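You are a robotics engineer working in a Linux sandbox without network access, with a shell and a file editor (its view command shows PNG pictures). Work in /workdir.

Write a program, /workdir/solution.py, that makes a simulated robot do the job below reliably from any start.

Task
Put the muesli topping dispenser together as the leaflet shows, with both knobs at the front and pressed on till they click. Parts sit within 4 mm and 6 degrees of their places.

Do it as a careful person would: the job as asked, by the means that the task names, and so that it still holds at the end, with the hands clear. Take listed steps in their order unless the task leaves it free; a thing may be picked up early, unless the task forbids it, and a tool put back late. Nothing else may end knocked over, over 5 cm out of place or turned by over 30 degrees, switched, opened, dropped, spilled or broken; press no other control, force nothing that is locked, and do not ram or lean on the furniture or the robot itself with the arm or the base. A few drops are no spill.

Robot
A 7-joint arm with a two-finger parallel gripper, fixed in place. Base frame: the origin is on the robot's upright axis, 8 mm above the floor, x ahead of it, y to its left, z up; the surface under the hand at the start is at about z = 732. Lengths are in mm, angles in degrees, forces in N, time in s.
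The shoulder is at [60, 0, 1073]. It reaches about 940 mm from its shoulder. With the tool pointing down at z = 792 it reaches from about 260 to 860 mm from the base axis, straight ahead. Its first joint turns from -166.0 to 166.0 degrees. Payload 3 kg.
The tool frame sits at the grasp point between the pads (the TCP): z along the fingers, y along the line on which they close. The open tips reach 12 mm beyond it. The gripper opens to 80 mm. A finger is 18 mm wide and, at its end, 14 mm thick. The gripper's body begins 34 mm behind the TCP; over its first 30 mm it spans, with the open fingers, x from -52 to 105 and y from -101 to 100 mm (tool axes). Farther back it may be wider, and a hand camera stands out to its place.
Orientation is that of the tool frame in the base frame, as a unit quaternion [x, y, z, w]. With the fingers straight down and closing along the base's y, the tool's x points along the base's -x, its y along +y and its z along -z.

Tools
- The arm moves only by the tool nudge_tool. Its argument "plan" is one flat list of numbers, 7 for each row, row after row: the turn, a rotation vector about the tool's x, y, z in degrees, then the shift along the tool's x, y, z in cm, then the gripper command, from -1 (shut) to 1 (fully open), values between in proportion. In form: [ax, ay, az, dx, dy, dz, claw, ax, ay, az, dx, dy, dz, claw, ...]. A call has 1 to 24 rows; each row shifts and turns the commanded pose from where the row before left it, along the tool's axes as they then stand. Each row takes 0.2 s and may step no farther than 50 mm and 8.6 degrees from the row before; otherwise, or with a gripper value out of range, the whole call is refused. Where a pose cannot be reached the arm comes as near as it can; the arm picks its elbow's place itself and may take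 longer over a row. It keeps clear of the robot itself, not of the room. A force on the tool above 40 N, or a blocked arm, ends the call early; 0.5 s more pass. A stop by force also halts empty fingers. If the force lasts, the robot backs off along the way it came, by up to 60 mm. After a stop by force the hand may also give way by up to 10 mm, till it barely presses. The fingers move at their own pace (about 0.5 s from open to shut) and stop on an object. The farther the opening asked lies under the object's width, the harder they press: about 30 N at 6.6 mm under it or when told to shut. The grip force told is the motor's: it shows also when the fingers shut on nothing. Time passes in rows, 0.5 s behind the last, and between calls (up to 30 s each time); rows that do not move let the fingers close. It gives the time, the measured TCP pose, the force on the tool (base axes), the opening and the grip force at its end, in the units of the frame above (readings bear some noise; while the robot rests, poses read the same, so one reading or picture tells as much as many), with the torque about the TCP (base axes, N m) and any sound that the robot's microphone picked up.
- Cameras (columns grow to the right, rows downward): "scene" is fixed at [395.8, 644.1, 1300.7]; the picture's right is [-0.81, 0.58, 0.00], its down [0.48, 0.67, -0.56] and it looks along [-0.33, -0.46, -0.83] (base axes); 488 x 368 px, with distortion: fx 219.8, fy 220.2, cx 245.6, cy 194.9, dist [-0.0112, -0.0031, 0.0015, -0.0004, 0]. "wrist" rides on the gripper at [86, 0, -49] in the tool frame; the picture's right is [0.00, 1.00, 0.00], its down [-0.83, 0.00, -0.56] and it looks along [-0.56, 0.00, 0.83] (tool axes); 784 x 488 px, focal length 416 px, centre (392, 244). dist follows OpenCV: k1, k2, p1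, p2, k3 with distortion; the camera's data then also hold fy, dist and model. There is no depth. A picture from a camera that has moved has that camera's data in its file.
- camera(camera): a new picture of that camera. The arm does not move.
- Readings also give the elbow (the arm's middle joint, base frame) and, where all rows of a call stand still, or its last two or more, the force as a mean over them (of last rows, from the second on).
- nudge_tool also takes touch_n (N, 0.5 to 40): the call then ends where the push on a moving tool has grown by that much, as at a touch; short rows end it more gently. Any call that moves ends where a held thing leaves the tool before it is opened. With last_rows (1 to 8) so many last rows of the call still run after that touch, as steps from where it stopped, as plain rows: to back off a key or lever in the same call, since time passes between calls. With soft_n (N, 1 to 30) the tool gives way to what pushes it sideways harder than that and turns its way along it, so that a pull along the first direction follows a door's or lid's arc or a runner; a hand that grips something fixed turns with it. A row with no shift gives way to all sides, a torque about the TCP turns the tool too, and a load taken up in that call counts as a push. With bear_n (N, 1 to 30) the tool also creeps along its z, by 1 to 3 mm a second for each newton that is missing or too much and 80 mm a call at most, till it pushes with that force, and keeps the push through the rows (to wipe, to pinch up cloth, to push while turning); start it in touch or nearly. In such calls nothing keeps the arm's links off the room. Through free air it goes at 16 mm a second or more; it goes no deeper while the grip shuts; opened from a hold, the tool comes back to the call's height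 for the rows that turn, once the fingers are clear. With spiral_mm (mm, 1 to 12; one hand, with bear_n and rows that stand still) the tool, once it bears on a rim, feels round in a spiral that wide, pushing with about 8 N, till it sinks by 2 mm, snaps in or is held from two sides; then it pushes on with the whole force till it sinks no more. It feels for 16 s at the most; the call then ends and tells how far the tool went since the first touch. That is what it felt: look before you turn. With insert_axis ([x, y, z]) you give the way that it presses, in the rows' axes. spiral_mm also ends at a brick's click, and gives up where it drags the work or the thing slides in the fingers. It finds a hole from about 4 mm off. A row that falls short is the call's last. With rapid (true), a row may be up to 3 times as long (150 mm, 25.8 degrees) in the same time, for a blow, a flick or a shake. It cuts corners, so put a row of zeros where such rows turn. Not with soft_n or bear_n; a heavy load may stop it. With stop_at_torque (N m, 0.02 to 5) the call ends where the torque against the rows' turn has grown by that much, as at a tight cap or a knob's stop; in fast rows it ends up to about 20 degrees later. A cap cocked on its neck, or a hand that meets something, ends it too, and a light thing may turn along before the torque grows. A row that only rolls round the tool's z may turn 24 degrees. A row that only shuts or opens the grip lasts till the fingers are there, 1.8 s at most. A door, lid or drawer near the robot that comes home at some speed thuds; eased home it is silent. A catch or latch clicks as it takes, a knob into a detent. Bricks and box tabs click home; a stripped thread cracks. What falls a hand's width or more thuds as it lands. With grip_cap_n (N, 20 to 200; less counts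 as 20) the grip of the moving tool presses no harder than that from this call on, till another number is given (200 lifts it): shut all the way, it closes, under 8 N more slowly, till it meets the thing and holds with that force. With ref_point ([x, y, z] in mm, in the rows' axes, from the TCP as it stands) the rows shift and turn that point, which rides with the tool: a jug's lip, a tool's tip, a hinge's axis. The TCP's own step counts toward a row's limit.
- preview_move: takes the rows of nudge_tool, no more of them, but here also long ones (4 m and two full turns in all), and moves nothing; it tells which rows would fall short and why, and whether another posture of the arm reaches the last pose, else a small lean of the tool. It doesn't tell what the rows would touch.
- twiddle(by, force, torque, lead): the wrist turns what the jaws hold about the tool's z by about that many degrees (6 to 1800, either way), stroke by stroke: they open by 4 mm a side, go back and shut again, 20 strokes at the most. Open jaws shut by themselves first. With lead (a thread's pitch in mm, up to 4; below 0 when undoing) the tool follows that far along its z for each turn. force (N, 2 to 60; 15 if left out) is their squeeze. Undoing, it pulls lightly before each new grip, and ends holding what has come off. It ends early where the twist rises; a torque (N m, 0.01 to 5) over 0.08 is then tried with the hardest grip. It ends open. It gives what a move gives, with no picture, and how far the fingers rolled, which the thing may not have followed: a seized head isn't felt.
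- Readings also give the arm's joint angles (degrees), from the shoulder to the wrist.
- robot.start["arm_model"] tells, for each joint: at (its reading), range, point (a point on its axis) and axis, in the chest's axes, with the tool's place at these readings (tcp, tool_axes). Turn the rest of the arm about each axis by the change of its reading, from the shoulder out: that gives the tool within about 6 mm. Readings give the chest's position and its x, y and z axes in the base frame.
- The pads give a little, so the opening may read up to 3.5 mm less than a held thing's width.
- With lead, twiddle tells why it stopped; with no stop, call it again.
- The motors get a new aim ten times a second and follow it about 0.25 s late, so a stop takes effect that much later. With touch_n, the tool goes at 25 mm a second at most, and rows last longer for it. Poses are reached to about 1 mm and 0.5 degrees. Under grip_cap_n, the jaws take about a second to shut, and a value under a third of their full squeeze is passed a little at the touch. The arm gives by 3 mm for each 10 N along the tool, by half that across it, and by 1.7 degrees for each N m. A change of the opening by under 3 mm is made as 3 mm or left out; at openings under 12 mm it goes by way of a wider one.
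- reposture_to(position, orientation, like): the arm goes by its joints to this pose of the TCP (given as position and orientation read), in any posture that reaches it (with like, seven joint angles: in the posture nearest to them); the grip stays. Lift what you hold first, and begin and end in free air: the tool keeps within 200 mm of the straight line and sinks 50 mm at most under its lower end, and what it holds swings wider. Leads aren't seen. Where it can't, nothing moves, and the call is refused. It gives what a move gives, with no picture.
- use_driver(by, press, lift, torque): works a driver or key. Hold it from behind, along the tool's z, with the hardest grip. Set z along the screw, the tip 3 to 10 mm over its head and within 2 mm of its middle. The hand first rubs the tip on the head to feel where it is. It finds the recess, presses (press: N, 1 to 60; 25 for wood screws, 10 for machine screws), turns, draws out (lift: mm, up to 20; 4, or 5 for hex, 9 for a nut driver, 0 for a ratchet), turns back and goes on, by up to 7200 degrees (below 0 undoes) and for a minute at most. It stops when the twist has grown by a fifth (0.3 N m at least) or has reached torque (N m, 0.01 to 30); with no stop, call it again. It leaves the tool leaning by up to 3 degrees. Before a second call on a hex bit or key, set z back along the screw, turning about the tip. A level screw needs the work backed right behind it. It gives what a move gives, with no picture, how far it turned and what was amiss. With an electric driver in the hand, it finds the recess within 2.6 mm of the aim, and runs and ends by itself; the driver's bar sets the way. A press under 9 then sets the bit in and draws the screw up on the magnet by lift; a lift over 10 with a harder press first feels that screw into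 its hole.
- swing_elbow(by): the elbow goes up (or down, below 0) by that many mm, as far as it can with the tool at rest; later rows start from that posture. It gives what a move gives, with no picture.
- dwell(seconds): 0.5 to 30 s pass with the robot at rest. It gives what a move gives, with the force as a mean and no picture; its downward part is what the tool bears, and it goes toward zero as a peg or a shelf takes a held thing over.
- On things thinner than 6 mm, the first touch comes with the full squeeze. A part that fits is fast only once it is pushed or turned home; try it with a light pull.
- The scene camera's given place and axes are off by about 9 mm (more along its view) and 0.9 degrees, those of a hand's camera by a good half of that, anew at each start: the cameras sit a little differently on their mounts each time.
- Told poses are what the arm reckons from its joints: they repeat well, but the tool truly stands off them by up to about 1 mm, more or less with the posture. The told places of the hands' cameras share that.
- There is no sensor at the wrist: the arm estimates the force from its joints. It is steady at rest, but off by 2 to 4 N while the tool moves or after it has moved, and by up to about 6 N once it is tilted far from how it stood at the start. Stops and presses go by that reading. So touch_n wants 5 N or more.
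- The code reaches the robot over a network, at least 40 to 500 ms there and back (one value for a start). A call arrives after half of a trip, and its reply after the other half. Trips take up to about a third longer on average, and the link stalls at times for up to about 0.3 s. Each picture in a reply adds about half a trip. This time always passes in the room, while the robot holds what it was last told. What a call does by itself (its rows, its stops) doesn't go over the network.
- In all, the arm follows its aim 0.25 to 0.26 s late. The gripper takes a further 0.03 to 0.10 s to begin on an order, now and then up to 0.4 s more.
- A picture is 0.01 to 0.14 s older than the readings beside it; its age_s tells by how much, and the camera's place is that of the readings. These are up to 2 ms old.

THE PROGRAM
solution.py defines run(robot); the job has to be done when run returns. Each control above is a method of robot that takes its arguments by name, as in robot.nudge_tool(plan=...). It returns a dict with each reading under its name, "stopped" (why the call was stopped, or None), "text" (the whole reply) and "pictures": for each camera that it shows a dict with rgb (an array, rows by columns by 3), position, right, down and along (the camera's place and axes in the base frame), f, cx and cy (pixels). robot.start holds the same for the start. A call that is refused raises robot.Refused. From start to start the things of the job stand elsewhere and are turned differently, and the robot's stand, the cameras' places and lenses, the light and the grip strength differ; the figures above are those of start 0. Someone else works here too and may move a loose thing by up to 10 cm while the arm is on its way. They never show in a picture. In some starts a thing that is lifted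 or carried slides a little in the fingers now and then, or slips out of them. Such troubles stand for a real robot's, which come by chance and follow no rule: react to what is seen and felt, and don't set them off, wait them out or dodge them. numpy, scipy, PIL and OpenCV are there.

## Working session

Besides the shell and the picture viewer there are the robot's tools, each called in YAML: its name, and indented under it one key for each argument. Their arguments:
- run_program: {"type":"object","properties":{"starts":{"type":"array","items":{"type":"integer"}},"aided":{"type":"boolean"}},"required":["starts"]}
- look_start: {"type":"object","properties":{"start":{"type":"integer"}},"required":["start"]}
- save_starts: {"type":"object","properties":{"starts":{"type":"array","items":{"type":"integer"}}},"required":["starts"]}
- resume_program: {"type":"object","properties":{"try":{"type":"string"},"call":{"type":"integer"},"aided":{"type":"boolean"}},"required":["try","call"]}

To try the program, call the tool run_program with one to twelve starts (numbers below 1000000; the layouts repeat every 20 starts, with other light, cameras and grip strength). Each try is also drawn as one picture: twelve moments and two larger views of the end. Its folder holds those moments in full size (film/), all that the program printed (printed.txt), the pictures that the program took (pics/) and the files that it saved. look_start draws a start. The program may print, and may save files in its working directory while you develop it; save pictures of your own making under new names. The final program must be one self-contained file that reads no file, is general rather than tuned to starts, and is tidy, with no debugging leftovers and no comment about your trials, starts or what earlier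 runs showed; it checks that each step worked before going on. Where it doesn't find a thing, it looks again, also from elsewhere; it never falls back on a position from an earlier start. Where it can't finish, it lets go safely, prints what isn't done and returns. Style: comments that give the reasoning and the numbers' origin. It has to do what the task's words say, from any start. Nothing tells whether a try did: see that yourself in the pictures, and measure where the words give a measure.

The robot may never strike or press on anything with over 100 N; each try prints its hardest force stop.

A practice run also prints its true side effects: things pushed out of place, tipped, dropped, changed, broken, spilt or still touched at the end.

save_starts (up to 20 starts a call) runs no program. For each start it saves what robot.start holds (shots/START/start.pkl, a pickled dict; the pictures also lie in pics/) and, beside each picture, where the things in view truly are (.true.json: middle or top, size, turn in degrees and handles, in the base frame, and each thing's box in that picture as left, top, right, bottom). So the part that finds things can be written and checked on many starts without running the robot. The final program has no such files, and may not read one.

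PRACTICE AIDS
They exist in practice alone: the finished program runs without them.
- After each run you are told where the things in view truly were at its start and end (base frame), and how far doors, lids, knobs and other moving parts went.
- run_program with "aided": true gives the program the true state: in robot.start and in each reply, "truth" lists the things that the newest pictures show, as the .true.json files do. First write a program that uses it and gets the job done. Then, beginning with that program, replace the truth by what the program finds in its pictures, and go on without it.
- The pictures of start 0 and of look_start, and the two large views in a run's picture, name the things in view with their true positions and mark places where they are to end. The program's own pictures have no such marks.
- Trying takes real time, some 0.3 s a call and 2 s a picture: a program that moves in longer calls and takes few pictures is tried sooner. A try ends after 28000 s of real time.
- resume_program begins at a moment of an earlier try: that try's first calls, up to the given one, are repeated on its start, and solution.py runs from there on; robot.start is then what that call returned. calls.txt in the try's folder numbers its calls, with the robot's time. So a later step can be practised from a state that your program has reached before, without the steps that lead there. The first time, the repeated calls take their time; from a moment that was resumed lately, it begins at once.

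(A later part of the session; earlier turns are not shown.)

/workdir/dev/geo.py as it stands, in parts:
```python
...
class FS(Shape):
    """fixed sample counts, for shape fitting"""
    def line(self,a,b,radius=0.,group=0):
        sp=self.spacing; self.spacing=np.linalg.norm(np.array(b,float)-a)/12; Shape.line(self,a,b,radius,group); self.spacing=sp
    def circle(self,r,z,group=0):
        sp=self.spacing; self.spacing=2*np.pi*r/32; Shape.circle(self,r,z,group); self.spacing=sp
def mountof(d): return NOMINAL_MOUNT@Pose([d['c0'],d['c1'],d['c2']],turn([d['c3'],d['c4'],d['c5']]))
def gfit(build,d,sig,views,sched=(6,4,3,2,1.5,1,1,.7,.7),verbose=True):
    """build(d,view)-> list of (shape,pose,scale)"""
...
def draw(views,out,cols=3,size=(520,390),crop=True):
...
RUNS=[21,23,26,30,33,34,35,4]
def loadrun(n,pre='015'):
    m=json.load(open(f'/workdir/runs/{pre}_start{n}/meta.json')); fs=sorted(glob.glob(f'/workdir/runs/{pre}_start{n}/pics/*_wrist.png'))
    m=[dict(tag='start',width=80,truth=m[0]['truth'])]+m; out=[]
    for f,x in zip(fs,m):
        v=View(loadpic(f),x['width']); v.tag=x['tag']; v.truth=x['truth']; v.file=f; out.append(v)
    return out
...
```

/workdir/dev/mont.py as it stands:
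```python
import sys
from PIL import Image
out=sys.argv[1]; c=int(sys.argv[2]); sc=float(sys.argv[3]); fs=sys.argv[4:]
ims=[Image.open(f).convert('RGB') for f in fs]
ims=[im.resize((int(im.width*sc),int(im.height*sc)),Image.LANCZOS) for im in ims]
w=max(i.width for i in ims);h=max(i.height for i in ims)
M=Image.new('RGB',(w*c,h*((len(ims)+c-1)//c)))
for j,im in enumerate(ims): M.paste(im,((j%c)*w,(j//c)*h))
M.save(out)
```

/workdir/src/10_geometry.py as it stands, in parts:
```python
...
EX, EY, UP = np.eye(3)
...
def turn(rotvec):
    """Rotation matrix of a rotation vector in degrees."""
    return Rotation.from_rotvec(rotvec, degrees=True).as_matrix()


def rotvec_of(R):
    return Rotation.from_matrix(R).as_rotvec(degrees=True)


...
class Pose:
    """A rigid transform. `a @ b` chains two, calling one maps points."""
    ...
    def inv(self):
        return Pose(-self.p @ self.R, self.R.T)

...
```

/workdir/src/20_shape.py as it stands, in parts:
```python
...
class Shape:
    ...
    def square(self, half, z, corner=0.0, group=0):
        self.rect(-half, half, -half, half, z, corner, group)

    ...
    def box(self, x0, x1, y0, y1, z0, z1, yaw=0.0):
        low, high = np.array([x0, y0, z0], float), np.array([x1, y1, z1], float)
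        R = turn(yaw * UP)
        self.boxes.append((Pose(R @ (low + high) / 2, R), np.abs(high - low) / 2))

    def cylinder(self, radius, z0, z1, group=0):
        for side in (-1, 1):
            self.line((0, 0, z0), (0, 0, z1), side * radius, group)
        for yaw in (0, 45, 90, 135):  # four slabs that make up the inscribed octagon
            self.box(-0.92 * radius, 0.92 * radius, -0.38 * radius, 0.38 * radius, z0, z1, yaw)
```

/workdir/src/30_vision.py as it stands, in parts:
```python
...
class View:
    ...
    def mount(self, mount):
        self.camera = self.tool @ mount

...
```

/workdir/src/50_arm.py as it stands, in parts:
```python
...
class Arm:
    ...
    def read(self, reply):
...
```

View /tmp/a.png

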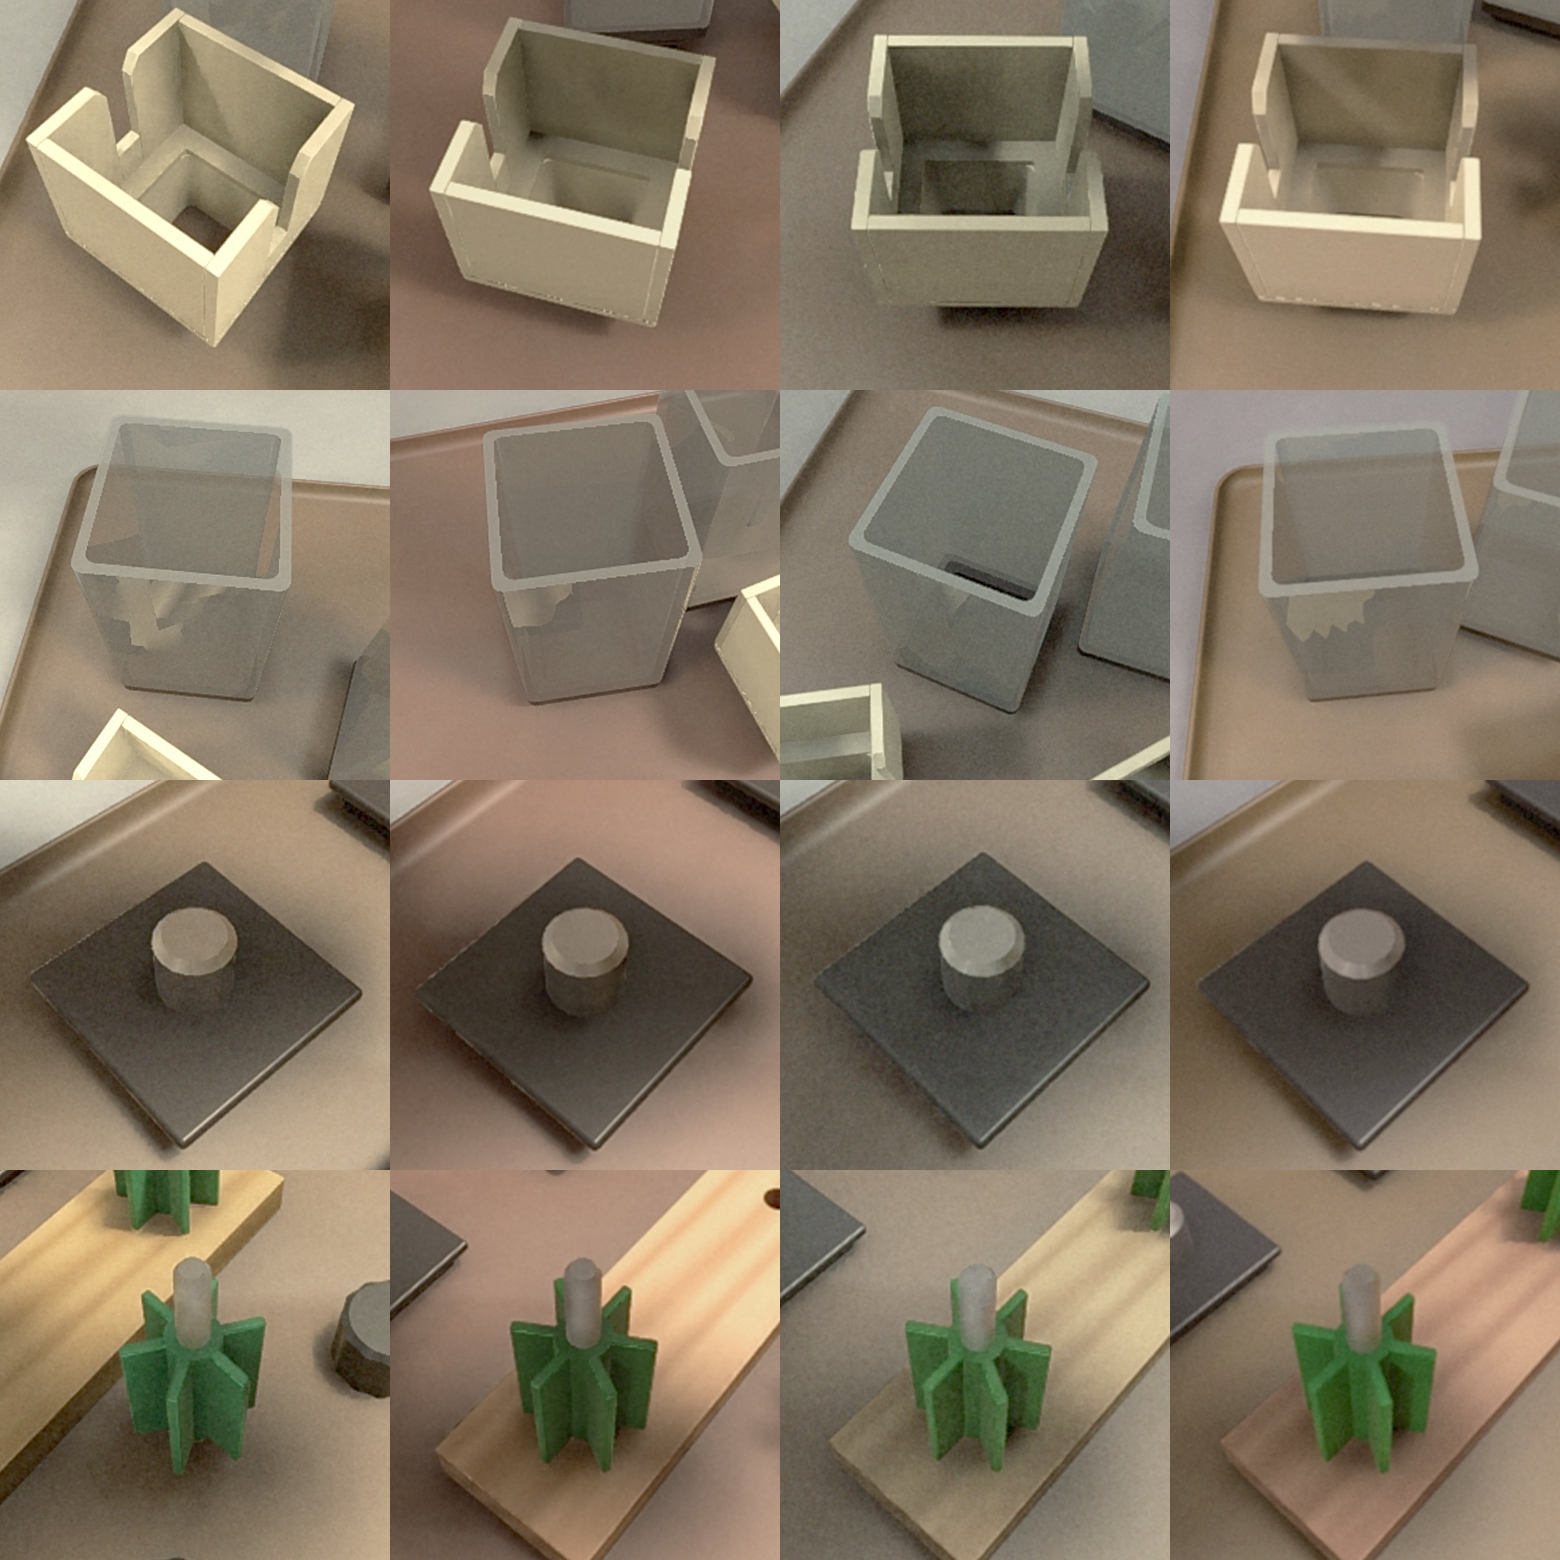

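```bash
cd /workdir && cat > dev/fit_parts.py <<'EOF'
exec(open('/workdir/dev/geo.py').read())
def chute(d):
    s=FS(1); o,i,top,zb,m,w,zs,zm=d['o'],d['i'],d['top'],d['zb'],d['m'],d['w'],d['zs'],d['zm']
    for k in (-1,1):
        for h in (o,i):
            s.line((k*h,-h,top),(k*h,h,top))
            for j in (-1,1):
                s.line((j*m,k*h,top),(j*h,k*h,top)); s.line((j*w,k*h,zs),(j*w,k*h,zm))
            s.line((-w,k*h,zs),(w,k*h,zs))
        s.box(k*i,k*o,-o,o,zb,top); s.box(-o,o,k*i,k*o,zb,zs)
        for j in (-1,1):
            s.line((j*o,k*o,zb),(j*o,k*o,top)); s.box(j*m,j*o,k*i,k*o,zb,top); s.box(j*w,j*o,k*i,k*o,zb,zm)
    s.square(o,zb); s.square(d['t'],d['zt'],2); s.box(-o,o,-o,o,zb,d['zt']); return s
def hopper(d):
    s=FS(1); o,i,top,zb=d['o'],d['i'],d['top'],d['zb']; s.square(o,top,4); s.square(i,top,4); s.square(d['ob'],zb,4)
    for j in (-1,1):
        for k in (-1,1):
            for r in (-1,1): s.line((j*(d['ob']-d['r']),k*(d['ob']-d['r']),zb),(j*(o-d['r']),k*(o-d['r']),top),r*d['r'])
    s.box(-o+3,o-3,-o,o,zb,top); s.box(-o,o,-o+3,o-3,zb,top); return s
def lid(d):
    s=FS(1); o=d['o']; s.square(o,d['z1'],2); s.square(d['ob'],d['z0'],2); s.box(-o,o,-o,o,d['z0'],d['z1']); s.cylinder(d['r'],d['z1'],d['zc']); s.circle(d['r'],d['zc']); s.circle(d['rt'],d['top']); return s
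def knob(d):
    s=FS(1); s.cylinder(d['r'],0,d['top']); s.circle(d['rt'],d['top']); s.circle(d['rb'],d['zb']); return s
def wheel(d):
    s=FS(1); s.cylinder(d['r'],d['z1'],79); s.circle(d['rt'],d['top']); s.cylinder(6,d['z0'],d['z1']); s.edges=s.edges[:-24]
    for a in range(6):
        R=turn((a*60+d['ph'])*UP)
        for t in (-d['t'],d['t']):
            s.line(R@(8,t,d['z1']),R@(d['R'],t,d['z1'])); s.line(R@(8,t,d['z0']),R@(d['R'],t,d['z0'])); s.line(R@(d['R'],t,d['z0']),R@(d['R'],t,d['z1']))
        s.box(0,d['R'],-d['t'],d['t'],d['z0'],d['z1'],a*60+d['ph'])
    return s
M=dict(cream=(chute,dict(o=28,i=24.5,top=72,zb=22,m=8,w=5,zs=40,zm=67,t=15,zt=26)),clear=(hopper,dict(o=28,i=24.8,top=114,zb=12,ob=28,r=4)),
 lid=(lid,dict(o=28,ob=28,z0=9,z1=12,r=9,rt=7.5,zc=28.5,top=30)),knob=(knob,dict(r=15,rt=14.5,rb=15,zb=0,top=21.5)),paddle=(wheel,dict(r=4,rt=3.3,top=80,z0=10,z1=53,R=17.5,t=1.2,ph=0)))
if __name__=='__main__':
  tag=sys.argv[1]; f,p=M[tag]; R=[]; show=[]
  for n in RUNS:
    V=loadrun(n); c=json.load(open(f'dev/calb{n}.json')); vs=[v for v in V if v.tag==tag]
    if not vs: continue
    v=vs[-1]; v.mount(mountof(c)); t=min([t for t in v.truth if tag in t['name']],key=lambda t:np.linalg.norm(np.array(t['centre'][:2])-v.tool.p[:2]))
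    views=[v for v in V if t in v.truth and np.linalg.norm(v.camera.p-t['centre'])<400]
    d={**{k:c[k] for k in 'c0 c1 c2 c3 c4 c5 s'.split()},**p,'x':t['centre'][0],'y':t['centre'][1],'yaw':t['yaw']}
    H=t['size'][2]; z=np.mean([t['foot_top_z'][0],t['centre'][2]-dict(cream=72,clear=114,lid=30,knob=22,paddle=80)[tag]*c['s']/2,t['foot_top_z'][1]-dict(cream=72,clear=114,lid=30,knob=22,paddle=80)[tag]*c['s']])-.5
    b=lambda d:[(f(d),Pose((d['x'],d['y'],z),turn(d['yaw']*UP)),d['s'])]
    d=gfit(b,d,dict(x=1,y=1,yaw=2),views,(2,1),False)
    d=gfit(b,d,{**dict(x=1,y=1,yaw=2),**{k:(3 if k[0]=='z' else 1) for k in p}},views,(3,2,1.5,1,1,.7,.7),False)
    print(n,len(views),np.array([d['x']-t['centre'][0],d['y']-t['centre'][1],d['yaw']-t['yaw']]),np.array([d[k] for k in p])); R.append([d[k] for k in p]); show.append(v)
  print(tag,' '.join('%s=%.2f(%.2f)'%x for x in zip(p,np.median(R,0),np.std(R,0)))); draw(show[:4],f'/tmp/{tag}.png',4,(390,300))
EOF
export OMP_NUM_THREADS=1; ( (for t in cream clear lid; do python3 dev/fit_parts.py $t; done) > /tmp/o1 & (for t in knob paddle; do python3 dev/fit_parts.py $t; done) > /tmp/o2; wait); cat /tmp/o1 /tmp/o2; python3 dev/mont.py /tmp/a.png 1 1 /tmp/{cream,clear,lid,knob,paddle}.png
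python3 - <<'EOF'
exec(open('/workdir/dev/geo.py').read())
for n in RUNS:
    m=json.load(open(f'/workdir/runs/015_start{n}/meta.json')); V=loadrun(n)[1:]
    E=np.array([[*(q:=Pose(x['p'],x['R']).inv()@v.tool).p,*rotvec_of(q.R)] for x,v in zip(m,V)]); print(n,E.mean(0),E.std(0))
EOF
```

```text
21 9 [-0.29 -0.35  0.02] [28.04 24.47 72.54 22.47  8.    4.68 40.73 67.   17.23 26.38]
23 9 [-1.26 -0.8   0.04] [28.07 24.34 72.55 22.25  8.    4.58 40.44 67.   17.25 25.87]
26 9 [-0.21 -0.73  0.46] [28.15 24.41 71.82 21.67  8.    4.82 39.89 67.   17.26 25.22]
30 9 [-0.42  0.44  0.28] [28.13 24.49 72.63 22.48  8.    4.79 40.53 67.   17.35 26.07]
33 9 [ 0.46 -0.88  0.13] [28.13 24.52 72.51 21.94  8.    4.78 40.33 67.   17.3  25.99]
34 8 [ 0.04  0.2  -0.07] [28.05 24.42 72.44 22.15  8.    4.64 40.34 67.   17.34 25.87]
35 8 [-0.41  0.29 -0.46] [28.03 24.34 71.98 21.82  8.    4.79 40.16 67.   17.27 25.61]
4 8 [ 0.22 -0.3   0.34] [28.11 24.35 72.95 22.64  8.    4.75 40.83 67.   17.22 26.46]
cream o=28.09(0.04) i=24.41(0.07) top=72.52(0.34) zb=22.20(0.32) m=8.00(0.00) w=4.77(0.08) zs=40.39(0.28) zm=67.00(0.00) t=17.27(0.05) zt=25.93(0.37)
21 9 [-0.34  0.38  0.17] [ 28.02  24.96 114.91  16.18  28.04   3.05]
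23 6 [-0.81 -0.02  0.11] [ 28.03  24.83 114.49  15.66  28.06   3.23]
26 7 [ 0.4  -0.32 -0.39] [ 28.03  24.85 113.92  14.64  27.92   2.63]
30 8 [ 0.17  0.27 -0.07] [ 28.11  24.95 114.97  15.93  28.1    3.1 ]
33 9 [ 0.5  -0.97  0.26] [ 28.2   24.99 114.72  15.43  28.15   3.57]
34 7 [-0.1   0.21 -0.19] [ 28.06  24.9  114.91  10.15  28.14   3.42]
35 8 [-0.26 -0.33 -0.13] [ 28.05  24.8  113.83  15.21  28.     3.93]
4 8 [ 0.41 -0.53  0.47] [ 28.13  24.87 115.16  15.75  28.06   3.26]
clear o=28.06(0.06) i=24.88(0.06) top=114.82(0.46) zb=15.54(1.84) ob=28.06(0.07) r=3.25(0.36)
21 10 [ 0.27  0.07 -0.24] [27.57 28.23 10.64 12.12  9.02  7.06 28.67 30.97]
23 9 [-0.84  0.14  0.53] [27.88 27.98 10.94 11.07  9.17  7.14 28.18 30.51]
26 9 [ 0.13 -0.65  0.17] [27.56 28.08  8.44 11.12  9.14  7.17 27.76 30.24]
30 9 [-0.34  0.    0.53] [27.56 28.09  9.48 12.35  9.04  7.11 28.81 31.21]
33 10 [-0.77 -1.13 -0.2 ] [27.68 28.18 10.   12.08  9.06  7.18 28.59 31.01]
34 10 [-0.23 -0.06 -0.25] [27.97 28.07 11.07 11.28  9.03  7.07 28.43 30.79]
35 8 [ 0.32  0.48 -0.36] [27.59 27.78  7.77 11.04  9.15  7.13 27.6  30.12]
4 9 [ 0.31 -0.48 -0.04] [27.62 28.23  9.5  11.93  9.18  7.2  28.5  30.96]
lid o=27.60(0.15) ob=28.09(0.14) z0=9.75(1.10) z1=11.60(0.51) r=9.10(0.06) rt=7.13(0.05) zc=28.47(0.41) top=30.88(0.37)
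21 13 [-0.09 -0.32 -0.01] [15.17 15.02 15.09  1.07 20.38]
23 13 [-1.37 -0.25  0.03] [15.19 13.08 14.89  0.55 22.41]
26 13 [-0.46 -0.93  0.02] [15.17 15.03 14.81  0.44 19.95]
30 12 [-0.49  0.35 -0.01] [15.25 15.03 15.    1.41 21.08]
33 13 [-0.62 -0.33  0.01] [15.26 15.01 15.13  1.3  20.93]
34 13 [-0.46  0.   -0.  ] [15.16 15.04 14.85  0.43 20.25]
35 12 [-0.11  0.55  0.01] [15.16 13.53 14.93  0.25 23.02]
4 12 [ 0.37 -0.73  0.01] [15.35 15.   14.99  1.11 20.67]
knob r=15.18(0.06) rt=15.01(0.75) rb=14.96(0.11) zb=0.81(0.42) top=20.80(1.01)
21 14 [ 0.04  0.19 -0.42] [ 3.96  2.79 80.77 11.07 54.94 17.2   1.36 -0.03]
23 13 [-1.32 -0.2  -0.17] [ 3.93  2.84 80.03 10.42 53.89 17.07  1.42 -0.04]
26 14 [-0.38 -0.12  0.01] [ 3.96  2.84 79.87 10.21 53.88 17.07  1.42  0.02]
30 12 [0.04 0.4  0.43] [ 3.98  2.74 81.   11.29 55.09 17.24  1.36 -0.02]
33 13 [-0.73 -0.09 -0.3 ] [ 3.98  2.79 81.08 11.22 55.12 17.26  1.31 -0.07]
34 13 [ 0.15 -0.27 -0.25] [ 4.    2.75 80.96 10.92 54.8  17.2   1.37  0.03]
35 12 [-0.16  0.35 -0.46] [ 3.96  2.79 79.91 10.33 53.96 17.1   1.39  0.02]
4 13 [ 0.33 -0.57  0.24] [ 4.02  2.81 80.72 11.24 54.84 17.12  1.33 -0.08]
paddle r=3.97(0.03) rt=2.79(0.03) top=80.74(0.48) z0=10.99(0.42) z1=54.82(0.52) R=17.16(0.07) t=1.36(0.04) ph=-0.03(0.04)
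21 [-0.07  0.27  0.18 -0.02  0.06  0.01] [0.17 0.16 0.12 0.05 0.05 0.05]
23 [-0.05  0.25  0.19 -0.02  0.12  0.01] [0.16 0.14 0.17 0.06 0.05 0.03]
26 [-0.04  0.44  0.2   0.06  0.1  -0.11] [0.13 0.22 0.13 0.06 0.06 0.04]
30 [-0.06  0.33  0.04  0.01  0.03 -0.  ] [0.13 0.17 0.15 0.04 0.04 0.06]
33 [-0.09  0.45  0.26 -0.04  0.12 -0.06] [0.14 0.18 0.15 0.07 0.04 0.05]
34 [-0.15  0.29  0.07 -0.03  0.03  0.02] [0.17 0.16 0.14 0.05 0.05 0.05]
35 [-0.11  0.28  0.12  0.02  0.05 -0.01] [0.16 0.13 0.15 0.05 0.04 0.03]
4 [-0.11  0.33  0.08  0.06  0.04 -0.04] [0.17 0.15 0.17 0.05 0.06 0.04]
```

View /tmp/a.png

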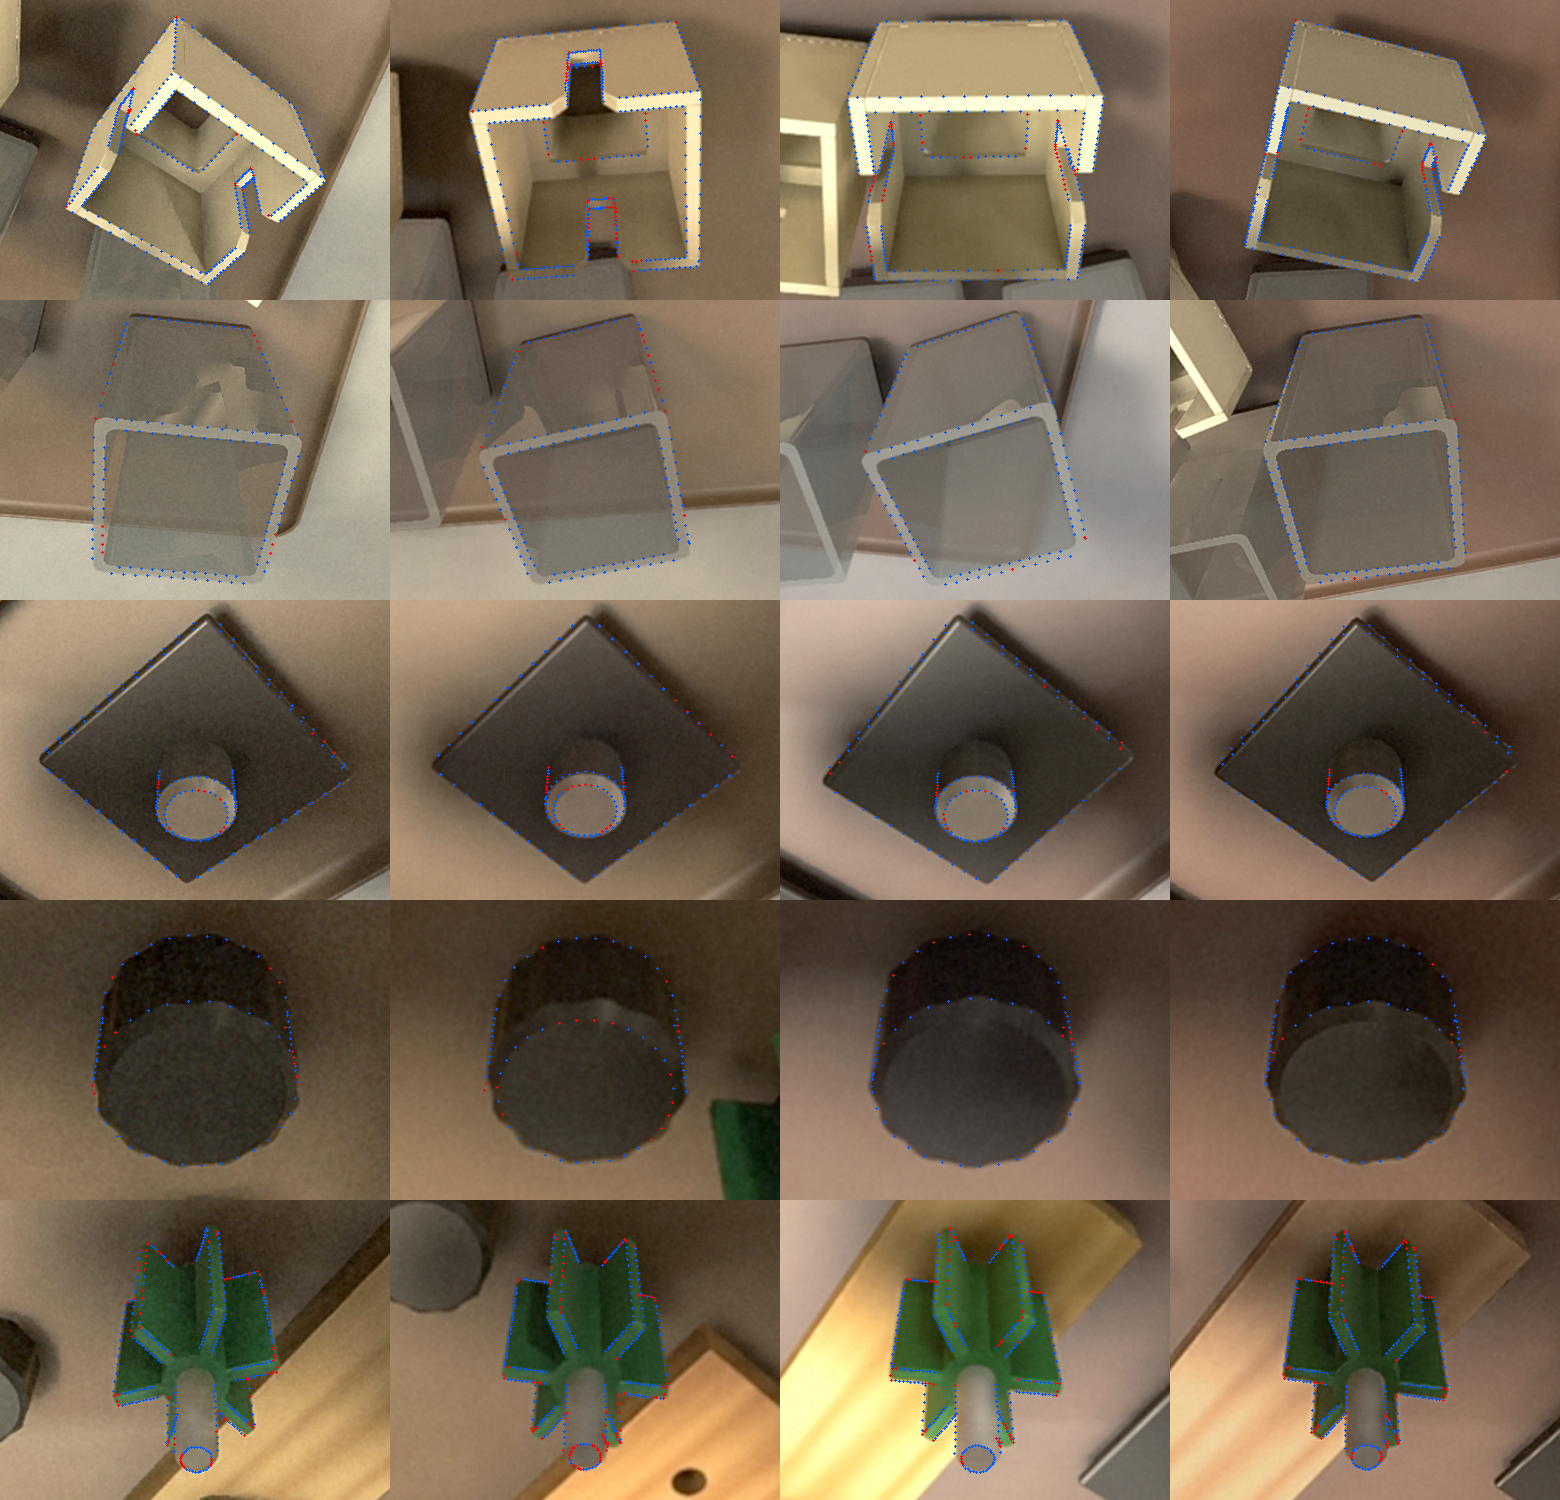

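```bash
cd /workdir && cat dev/run3.py | head -70; echo ------; cat dev/run4.py; tail -25 runs/014_start4/log.txt | cut -c1-200; ls runs/011_start4/pics/*wrist.png | wc -l;  python3 dev/mont.py /tmp/a.png 3 0.62 $(ls runs/011_start4/pics/*_wrist.png | tail -12)
```

```text
def run(robot):
    a=Arm(robot); kin=Kin(robot.start)
    g=lambda n:[t for t in robot.camera(camera='wrist')['truth'] if n in t['name']]
    top=lambda t:np.array([*t['centre'][:2],t['foot_top_z'][1]])
    def pick(n,i,w,dz,yawf):
        for k in range(3):
            c=g(n)[i]; C=top(c); R=rz(yawf(c['yaw']))@DOWN
            a.go((C+130*ez,R)); q0=a.q; a.grip(w); a.go((C+30*ez,R),rest=3)
            if np.linalg.norm(top(g(n)[i])-C)>3: continue
            a.go((C-dz*ez,R),touch_n=8,rest=3); a.grip(0); a.go((C+20*ez,R),step=8); a.go((C+150*ez,R)); return R,q0
    pick('cream',1,80,0,lambda y:(y+110)%180-20)
    a.go(([380,380,980],rz(50)@DOWN))
    st=g('stand')[0]; s=st['size'][0]/200; Y=st['yaw']; ex,ey=rz(Y).T[:2]
    H=top(st)+s*(52*ex+5*ey); R=rz(Y+90)@DOWN
    a.go((H+110*ez,R),(H+80*s*ez,R),rest=3); a.go((H+40*ez,R),touch_n=8)
    a.grip(80); a.go((H+150*ez,R))
    iw=int(np.argmax([t['foot_top_z'][1] for t in g('paddle')]))
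    R,q0=pick('paddle',iw,30,4,lambda y:Y+90); home=a.cp+30*ez
    RH=rz(Y+90)@DOWN@ry(-90)@rz(180); A=H+22*s*ez-(27*s+16)*ey
    def swing(p,R,q1):
        for q in kin.via(a.q,q1,5):
            x,X,_,_=kin.fk(q); a.rep(x[0],X[0],q)
        a.rep(p,R,q1)
    def level(p):
        q=kin.all(p,RH); P=kin.fk(q)[2]; q=q[(P[:,3,2]>950)&(P[:,4,2]>p[2])&(q[:,4]>0)&(q[:,1]>0)]; swing(p,RH,q[kin.margin(q).argmax()])
    level(A+110*ez-60*ey)
    a.go((A+55*ez,RH),step=20,rest=3); a.pic(); a.go((A-10*ez,RH),touch_n=6); log('axis',(a.p[2]-H[2])/s); a.pic(); zax=a.p[2]
    a.grip(30); a.go((a.cp-50*ey,RH),step=15,rest=3); a.pic()
    a.go((A+110*ez-60*ey,RH))
    swing(home,R,q0); pick('knob',0,50,6,lambda y:Y+90); a.go((a.cp+70*ez,R))
    level(A+110*ez-60*ey)
    wt=g('paddle')[iw]; tip=np.array(wt['centre'])-40*s*ey; log(wt)
    a.go((tip-50*ey,RH),step=20,rest=3); a.pic(); a.go((tip-20*ey,RH),step=20,rest=3); a.pic()
    F0=a.F; log('PRESS')
    a.go((tip+5*ey,RH),touch_n=6,quiet=True)
    for d in [ey]*12+[-ez]*5+[ey]*8:
        o=a.go((a.cp+d,RH),rest=2,quiet=True); log((a.p-tip)@rz(Y),(a.F-F0)@rz(Y))
        if o.get('heard'): break
    a.pic()
------
def run(robot):
    a=Arm(robot); RH=a.R; ey=RH[:,2]; ex=np.cross(ey,ez); B=np.array([ex,ey,ez]).T; tip=a.p+20*ey; F0=a.F
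    def mv(d,tw=0,**kw):
        o=a.go((a.cp+d,RH@rz(tw)),rest=2,quiet=True,**kw); log(tw,(a.p-tip)@B,(a.F-F0)@B,a.o['ft_torque']); return o.get('heard')
    mv(17*ey,step=2)
    for i,d in enumerate([4*ey]+[ey-ez]*8+[ey]*6):
        if mv(d,(22,8)[i%2],turn=3): break
    log([(t['name'],t['centre'],t['yaw'],t['tilt']) for t in a.pic()['truth'] if 'stand' in t['name'] or t['centre'][2]>820])
   MOVED 95.6 ('cream chute', [507.0, 423.0, 829.0], 137.0, 0)
0 [-0.5 -3.   0.4] [ 0.5 -2.1  0.1] [0.16, 0.12, 0.05]
22 [-0.5 -2.5  0.6] [ 1.1 -9.6  2.1] [0.36, 0.25, -0.1]
8 [-0.3 -2.5  0.3] [  2.8 -14.3   3.8] [0.17, 0.38, 0.16]
   MOVED 102.4 ('cream chute', [508.0, 423.0, 829.0], 137.0, 0)
22 [-0.5 -2.1 -0.2] [  2.  -15.4   8.7] [0.32, 0.27, -0.07]
   MOVED 104.5 ('cream chute', [508.0, 423.0, 829.0], 138.0, 0)
8 [-0.3 -1.6 -0.3] [  1.1 -16.4  10.4] [0.36, 0.14, -0.2]
22 [-0.8 -1.4 -0.6] [  1.2 -17.8  14.9] [0.26, 0.25, -0.18]
   MOVED 108.6 ('cream chute', [509.0, 424.0, 829.0], 138.0, 0)
HEARD snap
8 [-1.1  0.1 -0.5] [  0.9 -19.5  17.4] [0.25, 0.23, 0.11]
[('green paddle wheel', [504.0, 420.0, 837.0], 137.0, 91), ('cream chute', [509.0, 424.0, 829.0], 138.0, 0), ('black knob', [479.0, 393.0, 836.0], -44.0, 92), ('dispenser stand', [467.0, 453.0, 777.0]
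16
```

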